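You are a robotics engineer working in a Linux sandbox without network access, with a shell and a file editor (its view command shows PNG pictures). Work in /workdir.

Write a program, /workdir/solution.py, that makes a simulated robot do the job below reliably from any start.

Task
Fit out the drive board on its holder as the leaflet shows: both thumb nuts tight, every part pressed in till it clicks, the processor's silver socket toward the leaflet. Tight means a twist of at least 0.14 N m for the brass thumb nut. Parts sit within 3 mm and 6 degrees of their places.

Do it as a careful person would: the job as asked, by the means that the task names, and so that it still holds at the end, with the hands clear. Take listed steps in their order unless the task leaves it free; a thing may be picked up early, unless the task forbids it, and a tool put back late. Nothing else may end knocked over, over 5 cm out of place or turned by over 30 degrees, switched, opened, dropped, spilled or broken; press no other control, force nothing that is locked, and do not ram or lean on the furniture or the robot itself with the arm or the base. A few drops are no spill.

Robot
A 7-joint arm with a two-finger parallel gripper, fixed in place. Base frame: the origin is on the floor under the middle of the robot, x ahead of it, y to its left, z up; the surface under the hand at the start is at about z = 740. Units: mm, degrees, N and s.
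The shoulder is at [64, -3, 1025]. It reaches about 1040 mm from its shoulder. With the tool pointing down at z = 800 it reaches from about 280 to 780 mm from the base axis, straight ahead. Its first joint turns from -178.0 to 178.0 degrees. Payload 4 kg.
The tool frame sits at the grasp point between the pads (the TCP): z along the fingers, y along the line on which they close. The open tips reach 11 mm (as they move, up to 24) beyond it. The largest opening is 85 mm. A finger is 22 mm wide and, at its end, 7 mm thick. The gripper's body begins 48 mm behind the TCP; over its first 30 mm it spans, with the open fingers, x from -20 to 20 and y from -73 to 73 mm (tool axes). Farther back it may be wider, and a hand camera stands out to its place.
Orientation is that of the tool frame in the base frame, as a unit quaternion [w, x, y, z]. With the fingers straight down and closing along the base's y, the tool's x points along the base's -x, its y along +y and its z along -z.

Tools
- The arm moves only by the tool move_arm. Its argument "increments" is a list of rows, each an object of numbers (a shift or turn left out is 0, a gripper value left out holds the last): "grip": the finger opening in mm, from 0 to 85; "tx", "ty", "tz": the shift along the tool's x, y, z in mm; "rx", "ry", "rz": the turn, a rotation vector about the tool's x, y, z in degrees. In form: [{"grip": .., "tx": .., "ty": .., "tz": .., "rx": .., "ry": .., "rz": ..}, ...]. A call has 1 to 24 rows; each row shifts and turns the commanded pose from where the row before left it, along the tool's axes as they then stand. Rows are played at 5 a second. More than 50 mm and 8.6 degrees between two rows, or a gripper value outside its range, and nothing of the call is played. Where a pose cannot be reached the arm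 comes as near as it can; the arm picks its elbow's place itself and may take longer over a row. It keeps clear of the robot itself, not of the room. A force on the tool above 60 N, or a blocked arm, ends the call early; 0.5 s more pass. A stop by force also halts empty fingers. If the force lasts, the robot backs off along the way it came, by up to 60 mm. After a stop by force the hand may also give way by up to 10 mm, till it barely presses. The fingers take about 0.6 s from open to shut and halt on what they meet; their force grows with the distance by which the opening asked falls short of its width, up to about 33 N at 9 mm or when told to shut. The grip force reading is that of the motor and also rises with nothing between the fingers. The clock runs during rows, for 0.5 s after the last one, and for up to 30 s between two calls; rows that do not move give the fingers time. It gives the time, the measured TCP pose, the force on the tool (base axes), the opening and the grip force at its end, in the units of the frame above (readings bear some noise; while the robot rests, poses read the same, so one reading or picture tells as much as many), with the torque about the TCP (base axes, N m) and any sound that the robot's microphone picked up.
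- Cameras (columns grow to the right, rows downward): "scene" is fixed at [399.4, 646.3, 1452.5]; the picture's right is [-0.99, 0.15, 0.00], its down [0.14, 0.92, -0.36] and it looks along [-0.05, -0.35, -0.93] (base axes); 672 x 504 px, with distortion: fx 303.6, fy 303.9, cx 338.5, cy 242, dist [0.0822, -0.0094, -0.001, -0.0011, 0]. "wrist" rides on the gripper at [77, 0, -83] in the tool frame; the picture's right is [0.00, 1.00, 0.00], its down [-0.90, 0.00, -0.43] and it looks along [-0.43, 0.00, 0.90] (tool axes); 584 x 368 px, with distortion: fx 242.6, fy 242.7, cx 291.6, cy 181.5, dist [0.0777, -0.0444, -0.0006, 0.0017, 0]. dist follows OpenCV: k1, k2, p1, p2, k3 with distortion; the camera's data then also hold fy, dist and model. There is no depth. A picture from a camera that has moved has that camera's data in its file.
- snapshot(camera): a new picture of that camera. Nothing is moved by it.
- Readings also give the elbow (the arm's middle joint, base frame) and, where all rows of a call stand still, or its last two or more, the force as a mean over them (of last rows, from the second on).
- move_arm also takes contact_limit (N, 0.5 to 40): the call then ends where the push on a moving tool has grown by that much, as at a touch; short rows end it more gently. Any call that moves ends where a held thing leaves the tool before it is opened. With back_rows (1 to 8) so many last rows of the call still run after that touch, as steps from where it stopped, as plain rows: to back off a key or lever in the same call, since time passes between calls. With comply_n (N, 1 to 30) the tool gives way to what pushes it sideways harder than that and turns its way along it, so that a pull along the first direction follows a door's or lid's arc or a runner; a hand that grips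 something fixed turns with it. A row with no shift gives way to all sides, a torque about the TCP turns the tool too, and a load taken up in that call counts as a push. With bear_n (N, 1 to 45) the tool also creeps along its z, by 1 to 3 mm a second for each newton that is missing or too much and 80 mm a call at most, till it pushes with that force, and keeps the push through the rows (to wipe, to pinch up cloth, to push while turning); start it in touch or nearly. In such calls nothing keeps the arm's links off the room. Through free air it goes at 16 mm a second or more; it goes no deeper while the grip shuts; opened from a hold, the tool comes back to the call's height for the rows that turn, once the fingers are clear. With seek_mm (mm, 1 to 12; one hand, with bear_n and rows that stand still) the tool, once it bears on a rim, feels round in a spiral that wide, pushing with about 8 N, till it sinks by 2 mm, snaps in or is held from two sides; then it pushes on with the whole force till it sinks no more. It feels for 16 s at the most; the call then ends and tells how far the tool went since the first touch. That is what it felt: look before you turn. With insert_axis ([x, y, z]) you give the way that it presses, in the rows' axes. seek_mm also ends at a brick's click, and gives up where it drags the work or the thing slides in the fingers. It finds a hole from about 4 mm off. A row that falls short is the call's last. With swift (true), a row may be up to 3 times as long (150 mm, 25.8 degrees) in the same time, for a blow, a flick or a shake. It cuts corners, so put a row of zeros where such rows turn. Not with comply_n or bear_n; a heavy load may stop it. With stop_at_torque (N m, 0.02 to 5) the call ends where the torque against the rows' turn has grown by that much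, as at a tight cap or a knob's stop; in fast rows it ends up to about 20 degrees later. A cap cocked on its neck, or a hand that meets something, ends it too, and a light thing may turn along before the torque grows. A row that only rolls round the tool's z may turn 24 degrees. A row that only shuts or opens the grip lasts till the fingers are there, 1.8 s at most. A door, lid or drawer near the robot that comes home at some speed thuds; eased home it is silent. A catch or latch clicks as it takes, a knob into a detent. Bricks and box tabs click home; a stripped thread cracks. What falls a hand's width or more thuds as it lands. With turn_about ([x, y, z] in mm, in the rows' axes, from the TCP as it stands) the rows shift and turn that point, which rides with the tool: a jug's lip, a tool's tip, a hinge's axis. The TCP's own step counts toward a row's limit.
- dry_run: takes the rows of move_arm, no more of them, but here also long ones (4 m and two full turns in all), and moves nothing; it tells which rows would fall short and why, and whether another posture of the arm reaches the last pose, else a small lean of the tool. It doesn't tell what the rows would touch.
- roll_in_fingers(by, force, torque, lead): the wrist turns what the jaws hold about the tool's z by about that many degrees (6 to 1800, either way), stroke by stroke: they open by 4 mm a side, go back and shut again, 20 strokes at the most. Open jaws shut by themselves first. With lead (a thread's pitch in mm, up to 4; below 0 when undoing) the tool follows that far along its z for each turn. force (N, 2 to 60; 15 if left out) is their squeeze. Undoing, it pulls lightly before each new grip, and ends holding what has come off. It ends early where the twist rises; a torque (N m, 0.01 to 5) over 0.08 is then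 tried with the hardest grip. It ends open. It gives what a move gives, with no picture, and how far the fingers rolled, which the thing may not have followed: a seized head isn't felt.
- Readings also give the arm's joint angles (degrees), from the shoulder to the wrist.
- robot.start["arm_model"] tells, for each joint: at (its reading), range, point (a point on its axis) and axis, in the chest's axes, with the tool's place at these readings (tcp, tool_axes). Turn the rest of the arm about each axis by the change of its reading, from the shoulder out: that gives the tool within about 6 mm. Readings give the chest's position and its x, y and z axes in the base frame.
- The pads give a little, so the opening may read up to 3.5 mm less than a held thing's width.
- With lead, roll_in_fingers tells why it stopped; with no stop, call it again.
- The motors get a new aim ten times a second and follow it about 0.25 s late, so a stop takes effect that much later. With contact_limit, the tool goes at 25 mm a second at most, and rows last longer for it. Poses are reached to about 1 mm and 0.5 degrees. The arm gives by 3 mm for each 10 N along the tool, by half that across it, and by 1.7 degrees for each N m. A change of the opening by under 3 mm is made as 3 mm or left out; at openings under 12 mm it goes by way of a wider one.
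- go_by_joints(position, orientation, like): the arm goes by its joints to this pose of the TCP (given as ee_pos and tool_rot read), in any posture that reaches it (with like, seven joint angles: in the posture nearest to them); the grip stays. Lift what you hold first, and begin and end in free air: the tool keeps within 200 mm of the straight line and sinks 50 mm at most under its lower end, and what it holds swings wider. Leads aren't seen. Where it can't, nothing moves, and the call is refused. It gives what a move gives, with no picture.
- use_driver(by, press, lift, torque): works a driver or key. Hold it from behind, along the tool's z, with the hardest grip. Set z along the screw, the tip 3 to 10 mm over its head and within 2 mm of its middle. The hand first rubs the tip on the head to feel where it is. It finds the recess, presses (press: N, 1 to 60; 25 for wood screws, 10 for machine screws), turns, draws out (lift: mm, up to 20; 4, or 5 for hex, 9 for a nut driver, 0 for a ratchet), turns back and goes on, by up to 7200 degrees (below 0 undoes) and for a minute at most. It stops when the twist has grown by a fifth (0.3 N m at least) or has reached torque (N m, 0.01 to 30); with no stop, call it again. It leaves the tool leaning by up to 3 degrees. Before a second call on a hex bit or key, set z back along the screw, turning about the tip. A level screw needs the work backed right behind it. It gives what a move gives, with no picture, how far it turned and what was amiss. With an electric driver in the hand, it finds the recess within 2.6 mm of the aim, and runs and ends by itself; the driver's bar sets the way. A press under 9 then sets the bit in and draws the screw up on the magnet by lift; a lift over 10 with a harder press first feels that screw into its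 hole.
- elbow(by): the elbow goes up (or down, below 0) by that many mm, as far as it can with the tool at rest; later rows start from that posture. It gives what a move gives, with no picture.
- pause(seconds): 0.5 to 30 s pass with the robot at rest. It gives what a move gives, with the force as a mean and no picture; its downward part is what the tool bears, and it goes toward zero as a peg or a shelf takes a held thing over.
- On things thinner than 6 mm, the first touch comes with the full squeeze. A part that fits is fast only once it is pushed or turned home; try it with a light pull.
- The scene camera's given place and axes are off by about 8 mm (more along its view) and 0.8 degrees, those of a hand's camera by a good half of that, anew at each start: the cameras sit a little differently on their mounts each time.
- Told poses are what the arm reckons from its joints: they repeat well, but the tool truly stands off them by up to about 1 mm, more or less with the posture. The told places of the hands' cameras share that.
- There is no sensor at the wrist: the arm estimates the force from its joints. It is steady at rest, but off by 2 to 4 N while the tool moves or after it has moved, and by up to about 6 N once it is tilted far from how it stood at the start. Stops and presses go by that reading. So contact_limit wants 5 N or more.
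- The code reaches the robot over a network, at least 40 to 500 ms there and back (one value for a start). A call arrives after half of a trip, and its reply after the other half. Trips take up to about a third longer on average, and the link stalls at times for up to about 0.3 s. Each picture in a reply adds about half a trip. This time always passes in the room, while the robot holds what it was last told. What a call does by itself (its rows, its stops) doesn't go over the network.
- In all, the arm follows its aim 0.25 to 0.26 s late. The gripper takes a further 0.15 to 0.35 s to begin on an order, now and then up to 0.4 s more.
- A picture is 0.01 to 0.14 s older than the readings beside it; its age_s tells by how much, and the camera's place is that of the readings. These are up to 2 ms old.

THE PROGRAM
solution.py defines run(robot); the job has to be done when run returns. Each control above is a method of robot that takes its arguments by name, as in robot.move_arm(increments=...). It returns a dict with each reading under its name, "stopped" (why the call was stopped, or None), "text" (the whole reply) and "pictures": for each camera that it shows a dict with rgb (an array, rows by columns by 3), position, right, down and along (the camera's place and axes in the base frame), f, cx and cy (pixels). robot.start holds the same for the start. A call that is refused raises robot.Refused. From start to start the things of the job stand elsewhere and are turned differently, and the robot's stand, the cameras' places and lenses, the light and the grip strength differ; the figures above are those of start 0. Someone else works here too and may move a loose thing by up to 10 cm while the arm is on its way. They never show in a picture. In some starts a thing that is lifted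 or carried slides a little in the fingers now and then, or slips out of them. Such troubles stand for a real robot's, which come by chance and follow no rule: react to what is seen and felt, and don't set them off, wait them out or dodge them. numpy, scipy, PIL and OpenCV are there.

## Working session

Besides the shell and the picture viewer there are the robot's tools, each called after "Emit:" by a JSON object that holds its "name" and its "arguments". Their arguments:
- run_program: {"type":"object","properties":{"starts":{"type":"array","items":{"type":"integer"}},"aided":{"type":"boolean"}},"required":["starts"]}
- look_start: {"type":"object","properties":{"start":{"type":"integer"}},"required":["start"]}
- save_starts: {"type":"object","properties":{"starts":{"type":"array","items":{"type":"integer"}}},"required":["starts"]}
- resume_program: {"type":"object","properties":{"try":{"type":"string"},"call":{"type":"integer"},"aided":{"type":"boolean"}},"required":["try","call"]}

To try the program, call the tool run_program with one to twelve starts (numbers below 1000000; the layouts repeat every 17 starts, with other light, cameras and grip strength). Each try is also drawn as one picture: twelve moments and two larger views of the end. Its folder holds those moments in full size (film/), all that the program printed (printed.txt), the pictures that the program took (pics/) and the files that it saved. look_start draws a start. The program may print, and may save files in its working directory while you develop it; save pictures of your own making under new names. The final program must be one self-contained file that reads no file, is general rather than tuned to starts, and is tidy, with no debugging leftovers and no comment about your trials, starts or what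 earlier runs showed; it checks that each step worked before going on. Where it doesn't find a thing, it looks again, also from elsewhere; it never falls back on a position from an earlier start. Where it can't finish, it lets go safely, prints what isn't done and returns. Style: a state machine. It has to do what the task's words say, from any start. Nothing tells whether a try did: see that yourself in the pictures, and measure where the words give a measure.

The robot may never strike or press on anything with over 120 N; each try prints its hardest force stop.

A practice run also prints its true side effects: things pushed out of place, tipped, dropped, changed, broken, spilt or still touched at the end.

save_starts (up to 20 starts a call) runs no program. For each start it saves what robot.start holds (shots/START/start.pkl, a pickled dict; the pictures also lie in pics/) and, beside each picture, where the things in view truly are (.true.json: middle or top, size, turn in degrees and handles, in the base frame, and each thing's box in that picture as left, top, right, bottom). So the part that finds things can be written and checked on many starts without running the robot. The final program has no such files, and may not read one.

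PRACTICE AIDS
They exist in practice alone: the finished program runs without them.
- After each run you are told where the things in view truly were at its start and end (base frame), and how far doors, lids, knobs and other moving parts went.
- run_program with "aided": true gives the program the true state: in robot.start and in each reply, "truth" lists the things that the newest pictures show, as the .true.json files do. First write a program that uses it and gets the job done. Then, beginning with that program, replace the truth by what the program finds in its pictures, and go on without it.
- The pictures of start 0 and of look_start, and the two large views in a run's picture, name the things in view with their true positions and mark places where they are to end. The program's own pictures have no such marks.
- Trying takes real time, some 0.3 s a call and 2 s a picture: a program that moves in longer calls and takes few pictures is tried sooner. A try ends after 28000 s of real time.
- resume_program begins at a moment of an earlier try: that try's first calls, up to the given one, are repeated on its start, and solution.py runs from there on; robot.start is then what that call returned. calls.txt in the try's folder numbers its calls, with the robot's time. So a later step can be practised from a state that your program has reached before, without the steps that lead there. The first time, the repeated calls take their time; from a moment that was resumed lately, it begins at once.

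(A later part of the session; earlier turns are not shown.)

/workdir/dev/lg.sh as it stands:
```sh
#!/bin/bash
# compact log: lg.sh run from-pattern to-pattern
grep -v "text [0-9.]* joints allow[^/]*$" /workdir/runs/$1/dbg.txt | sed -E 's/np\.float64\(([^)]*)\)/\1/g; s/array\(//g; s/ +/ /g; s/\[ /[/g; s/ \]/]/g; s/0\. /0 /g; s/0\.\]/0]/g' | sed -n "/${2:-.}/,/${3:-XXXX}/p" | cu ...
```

```bash
cd /workdir; cat dev/src/80_job.py
```

```text
# ---------------------------------------------------------------------------
# The job, as a state machine: each state is a method that returns the next state
# ---------------------------------------------------------------------------

# Places on the table to look at, as distance and bearings from the shoulder.
SURVEYS = (((560, (56, 22, -12)), (780, (-10, 15, 40, 62)), (340, (50, -5))),
           ((450, (-25, 5, 35, 70)), (670, (72, 48, 26, 3, -22)), (860, (-5, 18, 40))))
# Heading, height and lean of the hand for the views of the holder.
ROUND_THE_HOLDER = ((-135, 170, 0), (-45, 170, 0), (45, 170, 0), (135, 170, 0), (135, 70, 0), (45, 70, 0), (-45, 70, 0),
                    (-135, 70, 0), (-90, 90, 25), (-90, 90, -35), (90, 90, -35), (90, 90, 25))
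CLOSE_UP, WIDE_VIEW, SURVEY_VIEW = 155, 240, 340
NUT_TORQUE, NUT_PITCH, ROLL_START = 0.2, 0.8, 55
PICKS_PER_STEP, MISHAPS_PER_STEP = 12, 10


def ring(radius, count):
    return [radius * toward(360 * index / count) for index in range(count)]


class GiveUp(Exception):
    """The present step can't be done."""


class Job:
    def __init__(self, robot):
        self.robot, self.arm = robot, Arm(robot)
        self.optics = Optics(robot.start["pictures"]["wrist"])
        self.ground, self.surveyed, self.surveys = Ground(), [], 0
        self.holder = self.board = None
        self.todo, self.done = list(STEPS), []
        self.known = []
        self.part = self.last_seen = self.close_up = self.move = self.hold = None
        self.picks = self.mishaps = self.clicks = 0
        self.turn_known = True
        self.room = self.map_room()

    def run(self):
        state = self.begin
        while state:
            try:
                state = state()
            except (Interrupted, self.robot.Refused) as trouble:
                print(f"Interrupted: {trouble}")
                self.mishaps += 1
                state = self.recover if self.mishaps < MISHAPS_PER_STEP else self.finish
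            except GiveUp as reason:
                print(f"Giving up: {reason}")
                state = self.finish

    # What is where

    @property
    def step(self):
        return self.todo[0]

    @property
    def seat(self):
        if self.step.kind is BOARDS:
            return raised(self.holder, POST_TOP + BOARD_THICKNESS)
        return self.board @ self.step.seat

    def furniture(self):
        return [(shape, pose) for shape, pose in ((HOLDER, self.holder), (BOARD, self.board)) if pose is not None]

    def bodies(self):
        return self.furniture() + [(step.kind.shape, self.board @ step.seat) for step in self.done[1:]]

    def bodies_near(self, spot):
        return [(shape, pose) for shape, pose in self.furniture() if apart(pose[:3, 3], spot) < 190]

    def map_room(self, slack=0):
        return Room(self.arm.kinematics, self.ground, self.ground.heights(self.bodies(), self.holder, slack))

    # Getting about and looking

    def travel(self, pose, opening=None):
        points = hand_points(round(self.arm.opening), round(max(opening or 0, self.arm.opening)))
        if self.hold is not None:
            points = np.vstack([points, carry(self.hold, self.step.kind.shape.corners), self.held_bulk()])
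        for _ in range(2):
            self.arm.follow(self.room.route(self.arm.aim, pose, points) + [pose], opening=opening)
            if self.arm.arrived():
                return
        raise Interrupted("the arm fell short of a pose")

    def held_bulk(self):
        shape = self.step.kind.shape
        return carry(self.hold, lattice(*zip(shape.low, shape.high), 25))

    def look(self):
        view = View(self.robot.snapshot(camera="wrist")["pictures"]["wrist"], self.optics)
        self.arm.seen_at(view.hand)
        return view

    def look_at(self, spot, distance, opening=None, **how):
        self.travel(self.room.lookout(spot, distance, round(opening or self.arm.opening), self.optics.mount, **how), opening)
        return self.look()

    def note(self, view):
        self.ground.add(view, self.bodies())
        self.room = self.map_room()
        return view

    def look_over_table(self):
        for distance, bearings in SURVEYS[self.surveys % len(SURVEYS)]:
            for angle in bearings:
                spot = np.array([*(self.arm.kinematics.shoulder + distance * toward(angle))[:2], TABLE])
                self.surveyed.append(self.look_at(spot, SURVEY_VIEW))
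                self.ground.add(self.surveyed[-1], self.bodies())
        self.surveys += 1
        self.room = self.map_room()

    # States: getting to know the table

    def begin(self):
        above = self.arm.pose[:3, 3]
        self.arm.by_joints(downward((*above[:2], TABLE + 270), bearing(above - self.arm.kinematics.shoulder)))
        return self.survey

    def survey(self):
        if self.surveys >= 3:
            raise GiveUp("the holder is not to be seen")
        self.look_over_table()
        return self.measure_holder if self.ground.holders() else self.survey

    def measure_holder(self):
        holder = self.ground.holders()[0]
        if holder[0, 1] < 0:
            holder = holder @ turn(Z, 180)
        self.holder, views = holder, []
        self.ground.wipe(HOLDER, holder, 8)
        self.room = self.map_room()
        for heading, height, lean in ROUND_THE_HOLDER:
            pose = downward(holder[:3, 3] + height * Z, bearing(holder[:3, 3] - self.arm.kinematics.shoulder) + heading, lean)
            if self.room.clears(pose, 85):
                self.travel(pose)
                views.append(self.look())
        self.holder, error = calibrate(views + [view for view in self.surveyed if view.shows(holder[:3, 3], -20)], holder)
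        if len(views) < 6 or error > 0.6:
            self.holder, self.optics.mount = None, TOLD_MOUNT
            return self.survey
        self.ground = Ground()
        for view in self.surveyed + views[:4]:
            self.ground.add(view, self.bodies())
        self.ground.wipe(HOLDER, self.holder, 4)
        self.room = self.map_room()
        return self.find

    # States: finding the step's part

    def find(self):
        if self.step.kind is BOARDS:
            return self.find_board
        for spot in self.leads():
            self.part = self.examine(spot)
            if self.part is not None:
                self.last_seen = carry(self.part, self.step.kind.shape.middle)
                self.turn_known = self.step.kind is not BUZZERS
                return self.plan
        raise GiveUp(f"the {self.step.name} is not to be seen")

    def find_board(self):
        if self.board is not None:
            last, self.board = self.board, None
            self.note(self.look_at(last[:3, 3], SURVEY_VIEW))
        for _ in range(3):
            for guess in self.ground.boards():
                view = self.look_at(guess[:3, 3], WIDE_VIEW)
                pose = search_board(view, raised(guess, BOARD_THICKNESS))
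                if pose is not None:
                    self.part = self.board = pose
                    self.ground.wipe(BOARD, pose, 6)
                    self.note(view)
                    return self.plan
            self.look_over_table()
        raise GiveUp("the board is not to be seen")

    def leads(self):
        """Places where the part may lie, the likeliest first. When they run out, the table is looked over again."""
        kind = self.step.kind
        if self.last_seen is not None:
            yield self.last_seen
            for swing in (0, 90):
                self.note(self.look_at(self.last_seen, WIDE_VIEW + 40, swing=swing))
        yield from [spot for spot, other in self.known if other is kind]
        centre, reach = (self.holder[:3, 3], 340) if self.last_seen is None else (self.last_seen, 130)
        for attempt in range(3):
            tried = [spot for spot, other in self.known if other is not kind and attempt == 0]
            for _ in range(8 + 8 * (kind.colour in ("black", "white"))):
                spots = [spot for spot in self.ground.candidates(kind.colour, self.holder, centre, reach)
                         if all(apart(spot, other) > 16 for other in tried)]
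                if not spots:
                    break
                tried.append(spots[0])
                yield spots[0]
            self.look_over_table()
            reach = 340

    def examine(self, spot):
        """Looks closely at a spot; returns the pose of the step's part if that is what lies there."""
        kind = self.step.kind
        self.known = [(place, other) for place, other in self.known if apart(place, spot) > 12]
        view = self.close_up = self.note(self.look_at(np.array([*spot[:2], TABLE]), CLOSE_UP))
        spot = self.ground.middle(spot, kind.colour, norm(kind.shape.high - kind.shape.low) / 2)
        if spot is None:
            return None
        rivals = {step.kind for step in self.todo} - {kind}
        expected = self.part if self.part is not None and apart(carry(self.part, kind.shape.middle), spot) < 10 else None
        match = recognise(view, self.bodies_near(spot), spot, kind, [k for k in rivals if self.ground.hints(spot, k.colour)], expected)
        if match is None:
            return None
        if match.flaw > (1 if expected is not None else 0.75 if lies_as_usual(match) or self.last_seen is not None else 0.4):
            return None
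        if match.kind is not kind:
            self.known.append((spot, match.kind))
            return None
        return match.pose

    # States: taking it

    def plan(self):
        self.picks += 1
        if self.picks > PICKS_PER_STEP:
            raise GiveUp(f"the {self.step.name} won't go in")
        self.move = self.choose_move()
        if not self.move.to_seat:
            self.note(self.look_at(self.move.goal[:3, 3], WIDE_VIEW))
            self.move = self.choose_move()
        return self.pick

    def choose_move(self):
        kind = self.step.kind
        self.ground.wipe(kind.shape, self.part, 5)
        for slack in (0, 2, 5):
            self.room = self.map_room(slack)
            move = Planner(self.room, kind, self.seat, self.holder).next_move(self.part, self.turn_known)
            if move:
                return move
        raise GiveUp(f"there is no way to take the {self.step.name}")

    def pick(self):
        kind, grasp, part = self.step.kind, self.move.grasp, self.move.part
        view = self.look_at(carry(part, kind.shape.middle), WIDE_VIEW - 50 if kind is BOARDS else CLOSE_UP,
                            spread_for(grasp.width), like=part @ grasp.tool)
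        part = self.still_there(view, part)
        if part is None:
            return self.find
        tool = part @ grasp.tool
        self.travel(raised(tool, 24))
        if np.ptp(carry(part, kind.shape.corners)[:, 2]) < 8:
            lift = self.feel_table(tool, grasp.width)
            tool, part = raised(tool, lift), raised(part, lift)
        else:
            self.arm.settle(tool, 0.3 if self.move.to_seat else 0.6, contact_limit=12)
            if self.arm.pose[2, 3] > tool[2, 3] + 2:
                raise Interrupted("the fingers stand on something")
        self.arm.grip(grasp.width - 4)
        self.arm.grip(0)
        if not -(2 if self.move.to_seat else 0.6 * grasp.width) < self.arm.opening - grasp.width < 2.5:
            raise Interrupted(f"the fingers did not close on the {self.step.name}")
        self.hold = nudge(difference(self.arm.pose, tool) * (1, 0, 1, 0, 1, 0)) @ inverse(grasp.tool)
        self.move = self.move._replace(part=part)
        if kind is BOARDS:
            self.board = None
            self.room = self.map_room()
        elif self.move.to_seat:
            self.hold = shift(self.slide(self.look())[0] * X) @ self.hold
        if self.move.to_seat:
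            return self.align
        return self.read_pins if not self.turn_known and on_end(part) and shows_pins(grasp) else self.set_down

    def slide(self, view):
        """How far the held part shows off its place along the pads, and by how much tilted."""
        shape = self.step.kind.shape
        seen = held_pose(view, shape, self.hold, self.arm.opening)
        return (carry(seen, shape.middle) - carry(self.hold, shape.middle))[0], rotation_vector(seen @ inverse(self.hold))[1]

    def still_there(self, view, part):
        """The part's pose as the last look before the grasp shows it; None if it has been moved."""
        kind = self.step.kind
        if kind is BOARDS:
            pose, _ = locate_board(view, part, (2, 2, 1, 0.3, 0.3, 1))
            return pose if shows_board(view, pose) else None
        spot = carry(part, kind.shape.middle)
        bodies = self.bodies_near(spot)
        pose = polish([view], bodies, kind, part)
        matches = judge([view], bodies, np.array([*spot[:2], TABLE]), [(kind, pose)])
        if not matches or matches[0].flaw > 1 or norm(difference(part, pose)[:3]) > 3.5:
            return None
        return pose if -view.camera[2, 2] > 0.8 else polish([view, self.close_up], bodies, kind, part)

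    def feel_table(self, tool, width):
        """Lowers the open fingers round a flat part till they touch the table, and lifts them just off it.

        Returns how much higher than expected the table is."""
        lowest = carry(tool, hand_points(width, width))[:, 2].min() - TABLE
        self.arm.settle(raised(tool, 3), 0.5, contact_limit=12)
        self.arm.rise(-6, step=2)
        touch = self.arm.pose[2, 3] + (tip_reach(width) - tip_reach(spread_for(width))) * -tool[2, 2]
        lift = touch + lowest - tool[2, 3]
        if abs(lift) > 2.5:
            raise Interrupted("the fingers stand on something")
        self.arm.rise(touch + lowest - self.arm.aim[2, 3])
        return lift

    # States: leaving it on the table

    def set_down(self):
        self.leave(self.move.goal)
        return self.find

    def read_pins(self):
        """Finds how a round part is turned, from its pins against the bare table, and sets it down."""
        goal, shape = self.move.goal, self.step.kind.shape
        views = [self.look_at(np.array([*goal[:2, 3], TABLE]), WIDE_VIEW, swing=swing, rise=-0.2) for swing in (0, 60, -60)]
        yaw = turn_of_pins(views, shape, self.hold, self.arm.opening)
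        self.leave(goal)
        self.part, self.turn_known = goal @ turn(Z, yaw), True
        return self.plan

    def leave(self, goal):
        tool = goal @ self.move.grasp.tool
        self.travel(raised(tool, 24))
        self.arm.lower(raised(tool, -1), 12)
        self.part, self.last_seen = goal, carry(goal, self.step.kind.shape.middle)
        if self.step.kind is BOARDS:
            self.board = goal
        self.let_go()

    def let_go(self, spare=SPREAD):
        self.hold = None
        self.arm.grip(min(self.arm.opening + spare, 85))
        self.room = self.map_room()

    # States: fitting it

    def align(self):
        """Looks at the seat, and at the part in the fingers, from the posture in which it will go in."""
        kind = self.step.kind
        tool = self.move.goal @ inverse(self.hold)
        if kind is BOARDS:
            self.travel(raised(tool, 35))
            view = self.look()
            across = abs(self.hold[1, :3])
            pose, _ = locate_board(view, view.hand @ self.hold, np.r_[3 - 2.7 * across, 0.1 + 3 * across], searches=(8, 4, 2.5))
            if not shows_board(view, pose) or norm(difference(view.hand @ self.hold, pose)[3:]) > 4:
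                raise Interrupted("the board has slid in the fingers")
            self.hold = inverse(view.hand) @ pose
            return self.insert
        goal = inverse(self.board) @ self.move.goal
        view = self.look_at(self.seat[:3, 3], CLOSE_UP, like=tool)
        slide, tilt = self.slide(view)
        if abs(slide) > 1.3 or (abs(tilt) > 8 and kind is not BUZZERS):
            raise Interrupted(f"the {self.step.name} has slid in the fingers")
        board, share = locate_board(view, self.board, (1.5, 1.5, 0.5, 0.1, 0.1, 0.2), self.standing())
        if share > 0.4:
            self.board = board
        self.move = self.move._replace(goal=self.board @ goal)
        return self.insert

    def standing(self):
        """The solids of the fitted parts, by their sockets."""
        return {tuple(step.seat[:2, 3].astype(int)): shifted(step.kind.shape.solids, *step.seat[:3, 3]) for step in self.done[1:]}

    def insert(self):
        """Sets the part on its seat and wiggles it under a light push, there and at places close by, till it sinks in."""
        kind = self.step.kind
        tool = self.move.goal @ inverse(self.hold)
        self.travel(raised(tool, kind.entry + 10))
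        self.clicks = self.arm.clicks
        for offset in [np.zeros(3)] + ring(1.7, 4):
            self.arm.settle(shift(offset) @ raised(tool, kind.entry + 2), 0.35, 0.2 if kind is BOARDS else 0.5, 3)
            self.arm.rise(-2.5)
            for force, wiggle in ((5, 0), (5, 2), (7, 2.5), (9, 3.5), (11, 3.5), (13, 3)):
                self.bear(shift(offset) @ tool, min(self.height(), kind.entry), force, wiggle)
                if self.height() < kind.entry - 3.2:
                    break
            if self.height() < kind.entry - 2.2 or self.clicked:
                return {BOARDS: self.lay_board, NUTS: self.tighten}.get(kind, self.press)
            self.arm.follow([self.arm.pose, raised(self.arm.pose, 5)])
        raise Interrupted(f"the {self.step.name} does not find its seat")

    @property
    def clicked(self):
        return self.arm.clicks > self.clicks

    def height(self):
        """How far the held part is over its seat."""
        return (self.arm.pose @ self.hold)[2, 3] - self.move.goal[2, 3]

    def bear(self, tool, height, force, wiggle=0):
        self.arm.bear(raised(tool, height), force, wiggle, self.seat[:3, 3] + height * Z)

    def push(self, tool, forces, wiggle):
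        """Pushes down harder and harder till it clicks, sees the part home, and takes the push off."""
        for force in forces:
            home = self.clicked
            self.bear(tool, self.arm.pose[2, 3] - tool[2, 3], force, 0 if home or force == forces[0] else wiggle)
            if home:
                break
        self.arm.move(self.arm.pose)

    def lay_board(self):
        tool = self.move.goal @ inverse(self.hold)
        for wiggle in (0, 1.5, 2.5):
            self.bear(tool, max(0, self.height() - 8), 6, wiggle)
            if self.height() < 1.5:
                break
        if self.height() > 3:
            raise Interrupted("the board sticks on the studs")
        self.arm.move(self.arm.pose)
        self.board = self.seat
        self.let_go()
        view = self.look_at(self.board[:3, 3], WIDE_VIEW - 40)
        board, share = locate_board(view, self.board, (2, 2, 2, 2, 2, 1))
        error = difference(self.seat, board)
        if share < 0.5 or norm(error[:3]) > 2.5 or norm(error[3:]) > 2:
            self.board = board
            raise Interrupted("the board is not down on its posts")
        self.board = self.seat @ nudge(error * (1, 1, 0, 0, 0, 1))
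        return self.next_step

    def tighten(self):
        """Leaves the nut on its stud, runs it down till the twist rises, and tries that twist again."""
        tool = self.move.goal @ inverse(self.hold)
        self.bear(tool, 5, 6)
        height, turned = self.height(), 0
        self.arm.move(self.arm.pose)
        self.let_go()
        self.last_seen = tool[:3, 3]
        tool = placed(tool, (*self.seat[:2, 3], tool[2, 3]))
        tool = tool @ turn(Z, self.arm.kinematics.joints(tool)[6] - ROLL_START)
        for _ in range(8):
            start = raised(tool, max(0, height - 1 - NUT_PITCH * turned / 360))
            self.arm.spin_to(start)
            self.arm.settle(start, 0.4)
            rolled, tight = self.arm.roll(720, NUT_TORQUE, NUT_PITCH)
            turned += rolled
            if tight and rolled < 20 and turned > 360:
                return self.next_step
        raise GiveUp(f"the {self.step.name} does not get tight")

    def press(self):
        """Presses the part home: in the grip, and with the shut fingertips if that gives no click."""
        kind, goal = self.step.kind, self.move.goal
        tool = goal @ inverse(self.hold)
        self.push(tool, (13, 16, 19, 22), 1.5)
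        height = self.height()
        self.let_go(6)
        if not self.clicked:
            tips = downward(carry(goal, (0, 0, kind.shape.high[2] + tip_reach(0))), bearing(goal[:3, 1]) + 180)
            self.travel(raised(tips, 25))
            self.arm.grip(0)
            self.arm.settle(raised(tips, max(height, 0) + 2), 0.5)
            self.arm.rise(-2.5)
            self.push(tips, (12, 18, 25, 32, 36), 1)
            if not self.clicked:
                raise GiveUp(f"the {self.step.name} does not click")
        return self.next_step

    def next_step(self):
        self.done.append(self.todo.pop(0))
        print(f"Fitted: {self.done[-1].name}")
        self.part = self.last_seen = None
        self.picks = self.mishaps = 0
        self.room = self.map_room()
        return self.find if self.todo else self.finish

    # States: when something has gone wrong, and the end

    def recover(self):
        """Puts what is still held back where it came from, and starts the step anew."""
        if self.hold is not None and self.arm.opening > 2:
            self.leave(self.move.part)
        else:
            if self.hold is not None:
                self.last_seen = self.arm.pose[:3, 3]
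            self.let_go()
        self.arm.rise(30)
        return self.survey if self.holder is None else self.find

    def finish(self):
        try:
            if self.hold is not None:
                self.leave(self.move.part)
            self.arm.move(self.arm.kinematics.drawn_in(raised(self.arm.aim, 60)))
            self.travel(downward(self.arm.kinematics.shoulder + 420 * toward(45) - 60 * Z, 45), 85)
        except (Interrupted, self.robot.Refused) as trouble:
            print(f"Interrupted: {trouble}")
        print("Not done: " + ", ".join(step.name for step in self.todo) if self.todo else "All steps are done.")


def run(robot):
    Job(robot).run()
```

```bash
cd /workdir; cat dev/src/40_arm.py; cat dev/h1.py dev/o_goon.py dev/o_buz.py
```

```text
# ---------------------------------------------------------------------------
# The arm
# ---------------------------------------------------------------------------

class Kinematics:
    """The arm with its elbow up and its third joint at zero."""

    def __init__(self, start):
        model = start["arm_model"]
        points = np.array(model["point"], float)
        self.shoulder = np.array([*points[0, :2], points[1, 2]]) + start["chest position"]
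        self.upper, self.fore = norm(points[3] - points[1]), norm(points[5] - points[3])
        self.hand = norm(model["tcp"] - points[5])
        self.reach = self.upper + self.fore - 6

    def wrist(self, pose):
        return pose[:3, 3] - self.hand * pose[:3, 2] - self.shoulder

    def joints(self, pose):
        """Swing, lean, third joint, elbow, twist, bend and roll for a tool pose."""
        wrist = self.wrist(pose)
        span = min(norm(wrist), self.reach)
        elbow = np.arccos(max(-1, (span ** 2 - self.upper ** 2 - self.fore ** 2) / (2 * self.upper * self.fore)))
        lean = np.arctan2(np.hypot(*wrist[:2]), wrist[2]) - np.arctan2(self.fore * np.sin(elbow),
                                                                       self.upper + self.fore * np.cos(elbow))
        swing, lean, elbow = bearing(wrist), np.degrees(lean), np.degrees(elbow)
        rest = (turn(Z, swing) @ turn(Y, lean + elbow)).T @ pose @ turn(Z, 180)
        twist, bend = -bearing(rest[:2, 2]), angle_between(rest[:3, 2], Z)
        return np.array([swing, lean, 0.0, elbow, twist, bend, -bearing([-rest[2, 0], rest[2, 1]])])

    def leeway(self, pose):
        """How far a pose stays from the nearest limit of comfortable reach, in degrees or mm; below 0 beyond it."""
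        span = norm(self.wrist(pose))
        twist, bend, roll = self.joints(pose)[4:]
        return min(span - 255, self.reach - span, bend - 12, 112 - bend, 135 - abs(twist), 160 - abs(roll))

    def drawn_in(self, pose, distance=0.0):
        """The pose moved toward the robot by a distance, and farther if it is out of reach."""
        wrist = self.wrist(pose)
        excess = norm(wrist[:2]) - np.sqrt(self.reach ** 2 - wrist[2] ** 2)
        return shift(-max(distance, excess) * unit(wrist[:2]), 0) @ pose

    def pose(self, joints):
        swing, lean, _, elbow, twist, bend, roll = joints
        return (shift(self.shoulder) @ turn(Z, swing) @ turn(Y, lean) @ shift(0, 0, self.upper) @ turn(Y, elbow)
                @ shift(0, 0, self.fore) @ turn(Z, -twist) @ turn(Y, bend) @ turn(Z, 180 - roll) @ shift(0, 0, self.hand))

    def sweep(self, start, end):
        """Tool poses along the even change of the joints from one pose to another."""
        start, end = self.joints(start), self.joints(end)
        return [self.pose(joints) for joints in np.linspace(start, end, int(np.abs(end - start).max() / 6) + 2)]


def downward(position, heading, lean=0.0):
    """Fingers down with the camera toward heading; a positive lean tips the fingertips away from the camera's side."""
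    return shift(position) @ turn(Z, heading) @ turn(X, 180) @ turn(Y, -lean)


def lean_of(tool):
    return np.degrees(np.arctan2(-tool[2, 0], -tool[2, 2]))


def tip_reach(opening):
    """How far the fingertips reach beyond the TCP."""
    return np.sqrt(57.5 ** 2 - (opening / 2 - 5.5) ** 2) - 34


PAD = 11.0
# A finger's sections: from and to how far behind the tip, thickness and half width.
FINGER = ((0, 8, 7, PAD), (8, 20, 12, PAD), (20, 37, 17, PAD), (37, 60, 32, 20))


@functools.cache
def hand_points(width, opening):
    """Points of the hand, in the tool's frame, with fingers that are about to close from an opening to a width."""
    tip = tip_reach(width)
    finger = np.vstack([lattice((-half, half), (opening / 2, opening / 2 + thick), (tip - far, tip - near), half / 2)
                        for near, far, thick, half in FINGER])
    wrist = [45 * toward(angle) - Z * back for angle in range(0, 360, 20) for back in range(70, 380, 18)]
    return np.vstack([finger, finger * (1, -1, 1), lattice((-20, 20), (-73, 73), (-78, -48), 14), wrist,
                      lattice((45, 88), (-26, 26), (-110, -78), 14)])


JOINT_STIFFNESS = 750e3
# A level wiggle of unit size, as shifts and turns.
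SWAYS = [np.sin(2 * np.pi * row / np.array([9, 6.5, 1, 1, 1, 4.6])) * (1, 0.8, 0, 0, 0, 0.5) for row in range(1, 19)]


class Interrupted(Exception):
    """A move ended early, or a check on it failed."""


class Arm:
    """The robot's controls, with the commanded pose (aim), the last readings and a count of the clicks heard."""

    def __init__(self, robot):
        self.robot = robot
        self.kinematics = Kinematics(robot.start)
        self.offset, self.samples, self.clicks = np.zeros(3), 0, 0
        self.take(robot.start)
        self.aim = self.pose

    def take(self, reply):
        w, *xyz = reply["tool_rot"]
        self.pose = shift(reply["ee_pos"] + self.offset)
        self.pose[:3, :3] = Rotation.from_quat([*xyz, w]).as_matrix()
        self.opening, self.force, self.elbow = reply["gripper_width"], np.array(reply["force"]), np.array(reply["elbow"])
        self.clicks += any(sound in str(reply.get("heard")) for sound in ("snap", "click"))
        return reply

    def seen_at(self, pose):
        """Takes the camera's steadier word for the present pose, and keeps the readings in step with it."""
        self.samples = min(self.samples + 1, 8)
        change = (pose[:3, 3] - self.pose[:3, 3]) / self.samples
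        self.offset, self.aim, self.pose = self.offset + change, shift(change) @ self.aim, pose

    def check(self, reply):
        if self.take(reply)["stopped"] or "out of reach" in reply.get("text", ""):
            self.aim = self.pose
            raise Interrupted(reply["stopped"] or "a pose is out of reach")

    def play(self, rows, **options):
        for first in range(0, len(rows), 24):
            self.check(self.robot.move_arm(increments=rows[first:first + 24], **options))

    def follow(self, poses, step=45.0, opening=None, **options):
        """Moves through the poses along straight lines. A pose that is given twice is a short halt."""
        rows = []
        for pose in poses:
            gap = difference(self.aim, pose)
            count = int(max(norm(gap[:3]) / step, norm(gap[3:]) / 8.0)) + 1
            start = self.aim
            for share in np.arange(1, count + 1) / count:
                here = start @ nudge(gap * share)
                rows.append(dict(zip(("tx", "ty", "tz", "rx", "ry", "rz"), difference(self.aim, here).round(4).tolist())))
                self.aim = here
        if opening is not None:
            rows[0]["grip"] = float(opening)
        self.play(rows, **options)

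    def arrived(self):
        """Whether the tool is where it was sent. Keeps the aim in step with the readings."""
        error = difference(self.aim, self.pose)
        near = norm(error[:3]) < 3 and norm(error[3:]) < 2
        self.aim = self.aim @ nudge(error * (0.25 if near else 1))
        return near

    def move(self, pose, **options):
        self.follow([pose], **options)

    def rise(self, height, **options):
        self.move(raised(self.aim, height), **options)

    def grip(self, opening):
        self.play([{"grip": float(opening)}])

    def settle(self, pose, tolerance=0.3, twist=0.4, tries=4, **options):
        """Moves to a pose and works the joints' sticking out of the error."""
        self.move(pose, **options)
        for _ in range(tries):
            error = difference(self.pose, pose)
            if norm((pose[:3, 3] - self.pose[:3, 3]) * (1, 1, 0.4)) < tolerance and norm(error[3:]) < twist:
                break
            self.move(self.aim @ nudge(0.7 * error))

    def lower(self, pose, force):
        """Moves to a pose, or as far as the first touch of that force."""
        with contextlib.suppress(Interrupted):
            self.move(pose, contact_limit=force)

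    def bear(self, pose, force, wiggle=0.0, pivot=None):
        """Pushes straight down with about that force on what holds the tool in this pose, with a wiggle about a pivot.

        The shoulder and the elbow give upward and outward under the push, so the aim lies downward and inward."""
        levers = [pose[:3, 3] - joint for joint in (self.kinematics.shoulder, self.elbow)]
        give = sum(np.r_[-0.75 * lever[2] * lever[:2], lever[:2] @ lever[:2]] for lever in levers) / JOINT_STIFFNESS
        aim = shift(-force * give) @ pose
        self.follow([aim] + [moved_about(aim, pivot, wiggle * sway) for sway in SWAYS if wiggle] + [aim], step=3.5)

    def by_joints(self, pose):
        *xyz, w = Rotation.from_matrix(pose[:3, :3]).as_quat().tolist()
        self.check(self.robot.go_by_joints(position=(pose[:3, 3] - self.offset).tolist(), orientation=[w, *xyz],
                                           like=self.kinematics.joints(pose).tolist()))
        self.aim = pose

    def spin_to(self, pose):
        """Turns about the tool's z to the heading of a pose, the way round that the last joint allows."""
        angle = self.kinematics.joints(self.aim)[6] - self.kinematics.joints(pose)[6]
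        self.follow([self.aim @ turn(Z, angle * share) for share in (1 / 3, 2 / 3, 1)])

    def roll(self, degrees, torque, pitch):
        """Turns what stands between the fingers; returns how far, and whether that torque was reached."""
        reply = self.take(self.robot.roll_in_fingers(by=degrees, force=15, torque=torque, lead=pitch))
        self.aim = self.pose
        if self.opening < 10:
            raise Interrupted(reply["stopped"])
        return reply["fingers rolled"], "rose to the torque" in str(reply["stopped"])




# ---- development hooks ----
import pickle, sys, time
np.set_printoptions(suppress=True, precision=2, linewidth=170)
import builtins, traceback
_F = open('dbg.txt', 'w')
def print(*a, **k):
    builtins.print(*a, file=_F, flush=True)
    if str(a[0]).startswith(('Not done', 'All steps', 'Giving')): builtins.print(*a)
LOG = []; DEV = dict(t=0, truth=None, calls=0)
def _wrap(cls, name, after=None, before=None):
    old = getattr(cls, name)
    def new(self, *a, **k):
        if before: before(self, *a, **k)
        r = old(self, *a, **k)
        if after: after(self, r, *a, **k)
        return r
    new.__name__ = name
    setattr(cls, name, new)
_PLAIN = ('t:', 'ee_pos', 'tool_rot', 'force', 'torque', 'gripper_width', 'grip_force', 'joint angles', 'elbow', 'chest', 'heard', 'mean force', 'joints allow')
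def _take(arm, r, reply):
    DEV['t'] = reply['t']; DEV['reply'] = reply
    odd = [l for l in reply.get('text', '').split('\n') if l and not l.startswith(_PLAIN)]
    if odd and reply['t'] > 0 and 'fingers rolled' not in reply: print('   text', reply['t'], ' / '.join(odd)[:260])
    if reply.get('heard'): print('   heard', reply['heard'], reply['t'])
_wrap(Arm, 'take', _take)
_KEY = {'board': 'drive board', 'thumb nut': 'nut', 'fuse': 'yellow fuse', 'red driver': 'red motor', 'purple driver': 'purple motor', 'white driver': 'white motor', 'terminal block': 'terminal', 'relay': 'orange relay'}
def _true(job, pose):
    k = job.step.kind; c = carry(pose, k.shape.middle)
    T = [t for t in DEV['truth'] or [] if _KEY.get(k.name, k.name) in t['name']]
    if not T: return ''
    t = min(T, key=lambda t: norm(t['centre'] - c))
    return f"err {c - t['centre']} yaw {t['yaw']} tilt {t['tilt']}"
def _look(job):
    r = job.robot.snapshot(camera='wrist'); p = r['pictures']['wrist']; DEV['truth'] = r.get('truth')
    view = View(p, job.optics); job.arm.seen_at(view.hand)
    f = sys._getframe(1); names = []
    while f and len(names) < 4: names.append(f.f_code.co_name); f = f.f_back
    name = [n for n in names if n not in ('look_at', 'new', 'note')][0]
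    cv2.imwrite('v%03d.png' % len(LOG), p['rgb'][:, :, ::-1])
    LOG.append(dict(name=name, step=len(job.done), pic={k: v for k, v in p.items() if k != 'rgb'}, hold=job.hold, part=job.part, board=job.board, holder=job.holder, opening=job.arm.opening,
                    truth=DEV['truth'], mount=job.optics.mount, t=DEV['t'], goal=job.move.goal if job.move else None, taken=job.move.part if job.move else None))
    pickle.dump(LOG, open('log.pkl', 'wb'))
    return view
Job.look = _look
def _state(name):
    _wrap(Job, name, before=lambda job: print(f"[{DEV['t']:.0f} v{len(LOG)}] {name} {job.step.name if job.todo else ''}", flush=True))
for _n in 'survey measure_holder recover finish'.split(): _state(_n)
_wrap(Job, 'measure_holder', lambda job, r: print('   holder', job.holder[:3, 3] if job.holder is not None else None, job.optics.mount[:3, 3] - TOLD_MOUNT[:3, 3]))
_rec = recognise
def recognise(view, bodies, spot, kind, rivals, *a):
    t0 = time.process_time(); m = _rec(view, bodies, spot, kind, rivals, *a)
    print(f"   v{len(LOG)-1} want {kind.name} at {spot[:2]}:", (m.kind.name, round(m.flaw, 2), 'up', m.pose[2, :3]) if m else None, len(rivals), '%.1fs' % (time.process_time() - t0))
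    return m
def _plan(job, r):
    m = job.move; a, b = m.part @ m.grasp.tool, m.goal @ m.grasp.tool
    print(f"[{DEV['t']:.0f}] plan {job.step.name}: {'FIT' if m.to_seat else 'put'} c{m.cost:.0f} w{m.grasp.width} lean {lean_of(a):.0f}>{lean_of(b):.0f} from {m.part[:2,3]} to {m.goal[:2,3]}", flush=True)
_wrap(Job, 'plan', _plan)
_jd = judge
def judge(*a):
    r = _jd(*a); DEV['flaw'] = r[0].flaw if r else None; return r
_lb = locate_board
def locate_board(*a, **k):
    r = _lb(*a, **k); DEV['share'] = r[1]; DEV['bd'] = difference(a[1], r[0]); return r
_wrap(Job, 'still_there', lambda job, r, view, part: print(f"   v{len(LOG)-1} refit", None if r is None else (difference(part, r), _true(job, r)), 'flaw', round(DEV.get('flaw') or 0, 2)))
_wrap(Job, 'feel_table', lambda job, r, *a: print('   table', round(r, 2)))
_wrap(Job, 'pick', lambda job, r: job.hold is not None and print('   gripped', job.arm.opening, difference(inverse(job.move.grasp.tool), job.hold)))
_wrap(Job, 'align', lambda job, r: print(f"   v{len(LOG)-1} align share {DEV['share']:.2f}", DEV['bd'], job.arm.opening, _true(job, job.arm.pose @ job.hold) if job.hold is not None else ''))
def _bear(job, r, tool, height, force, wiggle=0):
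    arm = job.arm; p = job.seat[:3, 3] + height * Z
    ref = carry(arm.pose @ inverse(tool), job.seat[:3, 3]) - job.seat[:3, 3]
    print(f"   {sys._getframe(2).f_code.co_name} {force} {wiggle} at {ref.round(1)} F {arm.force} w {arm.opening}")
_wrap(Job, 'bear', _bear)
def _grasped(job, r):
    if job.hold is not None and r.__name__ == 'set_down': grasped(job)
def grasped(job): job.look()
_wrap(Job, 'pick', _grasped)
_wrap(Arm, 'roll', lambda arm, r, *a: print('   roll', r, arm.pose[:3, 3] - DEV['job'].seat[:3, 3], DEV['reply']['stopped'], DEV['reply']['joint angles'][2::4], DEV['reply']['torque']))
_wrap(Job, 'slide', lambda job, r, view: print(f"   v{len(LOG)-1} slide {r[0]:.1f} tilt {r[1]:.0f}"))
_arrived = Arm.arrived
def _arr(arm):
    e = difference(arm.aim, arm.pose); r = _arrived(arm)
    if not r: print('   short', DEV['t'], e, arm.pose[:3, 3], DEV['reply']['joint angles'], arm.kinematics.joints(arm.pose))
    return r
Arm.arrived = _arr
_wrap(Job, 'run', before=lambda job: DEV.update(job=job), after=lambda job, r: print('end t', DEV['t'], 'cpu', round(time.process_time())))
_run = run
def run(robot):
    try: _run(robot)
    except Exception:
        print(traceback.format_exc()[-1500:]); builtins.print('CRASH')

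def _run_on(self):
    DEV['job'] = self
    state = self.begin
    while state:
        try:
            state = state()
        except (Interrupted, self.robot.Refused) as trouble:
            print(f"Interrupted: {trouble}")
            self.mishaps += 1
            state = self.recover if self.mishaps < 4 else self.next_step
            if state == self.next_step and self.hold is not None: self.let_go()
        except GiveUp as reason:
            print(f"Giving up: {reason}")
            state = self.next_step if self.holder is not None else self.finish
    print('end t', DEV['t'], 'cpu', round(time.process_time()))
Job.run = _run_on

_tp = turn_of_pins
def turn_of_pins(views, shape, hold, opening):
    job = DEV['job']; T = [t for e in LOG if e['truth'] for t in e['truth'] if 'buzzer' in t['name'] and t['tilt'] < 3 and t['centre'][2] < 751][-1]
    true = wrap(2 * (T['yaw'] - bearing(job.move.part[:3, 0]))) / 2
    print('   pins', round(_tp(views, shape, hold, opening)), 'true', round(true)); LOG[-1]['true'] = true
    return true
```

```bash
cd /workdir; for s in 51 52 54 55 56 57 59 60 61 62 64 65; do echo "== $s"; grep -v "^Fitted" runs/039_start$s/printed.txt | cut -c1-160 | head -20; done
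```

```text
== 51
All steps are done.
== 52
All steps are done.
== 54
Giving up: the first thumb nut does not get tight
All steps are done.
== 55
All steps are done.
== 56
All steps are done.
== 57
All steps are done.
== 59
All steps are done.
== 60
All steps are done.
== 61
All steps are done.
== 62
All steps are done.
== 64
All steps are done.
== 65
Giving up: the second thumb nut does not get tight
All steps are done.
```

```bash
cd /workdir; W=170 dev/lg.sh 039_start54 "plan first thumb" "XXXX" | head -90
```

```text
[165] plan first thumb nut: put c21 w22.3 lean -10>-10 from [772.94 128.16] to [682.46 255.23]
 v28 refit ([-0.04, 0.09, -0.04, 1.15, -0 , -0.97]), 'err [-57.41 195.29 2.05] yaw 134.0 tilt 0') flaw 0.46
Interrupted: the fingers did not close on the first thumb nut
[177 v29] recover first thumb nut
 v29 want thumb nut at [770.56 130.17]: ('fuse', 0.34, 'up', [-1., 0., 0])) 1 2.7s
 v32 want thumb nut at [755.64 228.73]: ('purple driver', 0.47, 'up', [-0.97, 0 , -0.22])) 5 4.6s
 v33 want thumb nut at [829.01 -59.65]: ('thumb nut', 0.13, 'up', [0., 0., 1.])) 2 1.1s
[211] plan first thumb nut: put c3 w20.7 lean -10>-10 from [829.11 -59.46] to [740 -120]
 v35 refit ([0.19, -0.24, 0 , 0 , 0 , 0]), 'err [-0.01 2.82 0.03] yaw 134.0 tilt 0') flaw 0.12
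 gripped 21.1 [0.05 0 -0.06 0 0.04 0]
 v37 want thumb nut at [739.75 -120.29]: ('thumb nut', 0.16, 'up', [0., 0., 1.])) 2 1.3s
[231] plan first thumb nut: FIT c-4 w21 lean -0>-0 from [739.68 -120.07] to [618.06 173.72]
 v38 refit ([0.25, 0.04, 0 , 0 , 0 , 0]), 'err [0.94 2.97 0.03] yaw 125.0 tilt 0') flaw 0.17
 v39 slide 0.2 tilt 0
 gripped 21.1 [-0.11 0 0.44 0 0 0]
 v40 slide -0.1 tilt 2
 v40 align share 0.74 [0.31 0.06 -0.09 -0 0.01 0.03] 21.1 err [0.12 2.37 0.37] yaw 71.0 tilt 0
 insert 5 0 at [-0 0.3 8.3] F [2.7 -0.2 0.5] w 21.1
 insert 5 2 at [0.3 0.3 5.6] F [2. 0 -0.6] w 21.1
 tighten 6 0 at [0.3 0.2 4.8] F [2.2 0 3.3] w 21.1
 roll (720.0, False) [0.79 0.39 27.08] None [31.1, -104.3] [0.19, 0.17, 0.14]
 roll (720.0, False) [0.79 0.39 27.58] None [27.9, -106.6] [0.14, -0.01, 0.05]
 roll (720.0, False) [0.69 -0.21 25.38] None [27.4, -106.9] [0.11, 0.21, 0.01]
 roll (55.0, True) [0.59 -0.41 27.28] the twist at the wrist rose to the torque asked for [-15.0, 36.0] [0.0, 0.01, -0.05]
 roll (43.0, True) [-0.31 -0.21 26.68] the twist at the wrist rose to the torque asked for [-3.1, -2.9] [0.06, -0.08, 0.13]
 roll (720.0, False) [0.59 0.39 27.58] None [27.6, -106.8] [0.33, 0.04, 0.07]
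 roll (616.0, True) [1.19 0.09 24.68] the twist at the wrist rose to the torque asked for [4.2, -31.2] [0.27, 0.01, -0.09]
 roll (295.0, True) [0.49 0.49 24.58] the twist at the wrist rose to the torque asked for [10.5, -51.3] [0.04, -0.08, 0.03]
Giving up: the first thumb nut does not get tight
Fitted: first thumb nut
 v41 want thumb nut at [578.87 -71.51]: ('white driver', 0.5, 'up', [-0.97, 0 , -0.22])) 4 1.2s
 v42 want thumb nut at [710.13 -51.21]: ('red driver', 0.4, 'up', [-0.97, 0 , -0.22])) 6 5.1s
 v43 want thumb nut at [509.91 159.29]: ('thumb nut', 0.14, 'up', [0., 0., 1.])) 2 4.0s
[684] plan second thumb nut: FIT c-4 w21 lean -0>-0 from [510.03 159.47] to [720.5 21.67]
 v44 refit ([0.08, -0.35, 0 , 0 , 0 , 0]), 'err [0.12 2.12 0.03] yaw -115.0 tilt 0') flaw 0.13
 v45 slide -0.2 tilt 0
 gripped 21.1 [-0.06 0 0.53 -0 0.23 -0]
 v46 slide -0.0 tilt 2
 v46 align share 0.80 [0.27 0.32 0.27 -0.03 -0.02 -0] 21.1 err [0.53 2.75 -0.02] yaw 6.0 tilt 0
 insert 5 0 at [-0.1 0.3 7.4] F [3. -0.1 0.4] w 21.1
 tighten 6 0 at [0.7 0.1 4.5] F [2.7 -0.1 5.9] w 21.1
 roll (720.0, False) [0.68 0.6 28.07] None [23.9, -114.2] [0.08, 0.07, 0.03]
 roll (720.0, False) [0.48 0.7 26.57] None [23.8, -113.2] [0.08, 0.25, 0.11]
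 roll (720.0, False) [0.58 1.1 25.57] None [24.1, -113.1] [-0.04, -0.04, 0.03]
 roll (38.0, True) [0.28 -0.2 26.67] the twist at the wrist rose to the torque asked for [-15.1, 61.4] [0.24, 0.17, 0.13]
 roll (258.0, True) [0.28 0.4 24.37] the twist at the wrist rose to the torque asked for [4.4, -24.3] [-0.06, 0.37, -0.04]
 roll (592.0, False) [-0.22 0.3 26.67] None [55.9, -175.0] [0.37, 0.29, 0.06]
 text 1014.4 out of reach, approached as far as the arm can: row 2 (row 2: joint 7 at its end (1 is at the shoulder); short by 0.0 mm and 7.0 degrees)
Interrupted: a pose is out of reach
[1014 v47] recover second thumb nut
 text 1016.5 out of reach, approached as far as the arm can: row 1 (row 1: joint 7 at its end (1 is at the shoulder); short by 10.0 mm and 0.0 degrees)
Interrupted: a pose is out of reach
[1016 v47] recover second thumb nut
 text 1018.5 out of reach, approached as far as the arm can: row 1 (row 1: joint 7 at its end (1 is at the shoulder); short by 11.0 mm and 1.0 degrees)
Interrupted: a pose is out of reach
[1018 v47] recover second thumb nut
 text 1020.4 out of reach, approached as far as the arm can: row 1 (row 1: joint 7 at its end (1 is at the shoulder); short by 16.0 mm and 0.0 degrees)
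Interrupted: a pose is out of reach
Fitted: second thumb nut
 text 1021.4 out of reach, approached as far as the arm can: row 1 (row 1: joint 7 at its end (1 is at the shoulder); short by 5.0 mm and 5.0 degrees)
Interrupted: a pose is out of reach
[1021 v47] recover processor
 text 1023.2 out of reach, approached as far as the arm can: row 1 (row 1: joint 7 at its end (1 is at the shoulder); short by 20.0 mm and 0.0 degrees)
Interrupted: a pose is out of reach
[1023 v47] recover processor
 text 1025.4 out of reach, approached as far as the arm can: row 1 (row 1: joint 7 at its end (1 is at the shoulder); short by 19.0 mm and 0.0 degrees)
Interrupted: a pose is out of reach
[1025 v47] recover processor
 text 1027.6 out of reach, approached as far as the arm can: row 1 (row 1: joint 7 at its end (1 is at the shoulder); short by 20.0 mm and 0.0 degrees)
Interrupted: a pose is out of reach
Fitted: processor
 text 1028.5 out of reach, approached as far as the arm can: row 1 (row 1: joint 7 at its end (1 is at the shoulder); short by 3.0 mm and 6.0 degrees)
Interrupted: a pose is out of reach
[1028 v47] recover red driver
 text 1030.2 out of reach, approached as far as the arm can: row 1 (row 1: joint 7 at its end (1 is at the shoulder); short by 20.0 mm and 0.0 degrees)
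Interrupted: a pose is out of reach
[1030 v47] recover red driver
 text 1031.8 out of reach, approached as far as the arm can: row 1 (row 1: joint 7 at its end (1 is at the shoulder); short by 20.0 mm and 0.0 degrees)
Interrupted: a pose is out of reach
[1032 v47] recover red driver
 text 1033.5 out of reach, approached as far as the arm can: row 1 (row 1: joint 7 at its end (1 is at the shoulder); short by 20.0 mm and 1.0 degrees)
Interrupted: a pose is out of reach
Fitted: red driver
 text 1034.4 out of reach, approached as far as the arm can: row 1 (row 1: joint 7 at its end (1 is at the shoulder); short by 7.0 mm and 5.0 degrees)
Interrupted: a pose is out of reach
[1034 v47] recover purple driver
 text 1036.0 out of reach, approached as far as the arm can: row 1 (row 1: joint 7 at its end (1 is at the shoulder); short by 21.0 mm and 1.0 degrees)
Interrupted: a pose is out of reach
[1036 v47] recover purple driver
 text 1037.7 out of reach, approached as far as the arm can: row 1 (row 1: joint 7 at its end (1 is at the shoulder); short by 21.0 mm and 1.0 degrees)
```

```bash
cd /workdir; W=170 dev/lg.sh 039_start65 "plan second thumb" "plan proc" | head -60
```

```text
[679] plan second thumb nut: put c1 w20.7 lean -10>-10 from [648.88 483.88] to [600 440]
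 v37 refit ([0.11, -0.18, 0 , 0 , 0 , 0]), 'err [-0.33 0.93 0.03] yaw 101.0 tilt 0') flaw 0.09
 gripped 21.1 [0.09 0 -0.12 0 -0.1 0]
 v39 want thumb nut at [599.75 439.51]: ('thumb nut', 0.09, 'up', [0., 0., 1.])) 2 1.8s
[700] plan second thumb nut: FIT c-4 w21 lean -0>-0 from [599.59 440.01] to [620.65 121.26]
 v40 refit ([0.12, -0.1 , 0 , 0 , 0 , 0]), 'err [-0.29 0.91 0.03] yaw 104.0 tilt 0') flaw 0.1
 v41 slide -0.5 tilt 0
 gripped 21.1 [-0.22 0 0.21 0 0 0]
 v42 slide -1.1 tilt -1
 v42 align share 0.83 [0.38 -0.04 0.28 -0.01 -0.01 -0.05] 21.1 err [0.25 0.66 -2.26] yaw -132.0 tilt 0
 insert 5 0 at [-1.2 -0.2 9.] F [1.5 0.7 0] w 21.1
 insert 5 2 at [0.2 -1.2 6.8] F [4.7 1.8 -1.9] w 21.1
 tighten 6 0 at [0.8 -1. 2.3] F [5.7 2.3 -1.4] w 21.1
 roll (720.0, False) [0.67 -0.91 26.44] None [29.7, -105.0] [-0.12, 0.07, -0.14]
 roll (720.0, False) [0.87 -0.81 25.64] None [28.1, -104.9] [0.05, 0.07, -0.19]
 roll (720.0, False) [0.77 -0.31 26.04] None [28.3, -105.6] [-0.23, 0.07, -0.13]
 roll (675.0, False) [0.27 -0.51 27.64] None [16.7, -66.4] [0.14, -0.13, -0.05]
 roll (284.0, True) [1.27 -1.51 26.84] the twist at the wrist rose to the torque asked for [14.2, -58.3] [0.03, 0.11, -0.15]
 roll (44.0, True) [0.77 -0.51 27.04] the twist at the wrist rose to the torque asked for [-2.3, -4.8] [-0.22, 0.06, -0.07]
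 roll (500.0, False) [0.57 -0.91 26.44] None [34.3, -83.7] [0.0, -0.05, -0.21]
 roll (295.0, True) [0.77 -0.81 27.94] the twist at the wrist rose to the torque asked for [21.4, -59.9] [-0.12, -0.09, -0.12]
Giving up: the second thumb nut does not get tight
Fitted: second thumb nut
 v43 want processor at [509.84 -83.54]: ('processor', 0.19, 'up', [0., 0., 1.])) 0 2.4s
[1181] plan processor: FIT c3 w17.8 lean 7>7 from [509.62 -83.59] to [571.29 262.75]
```

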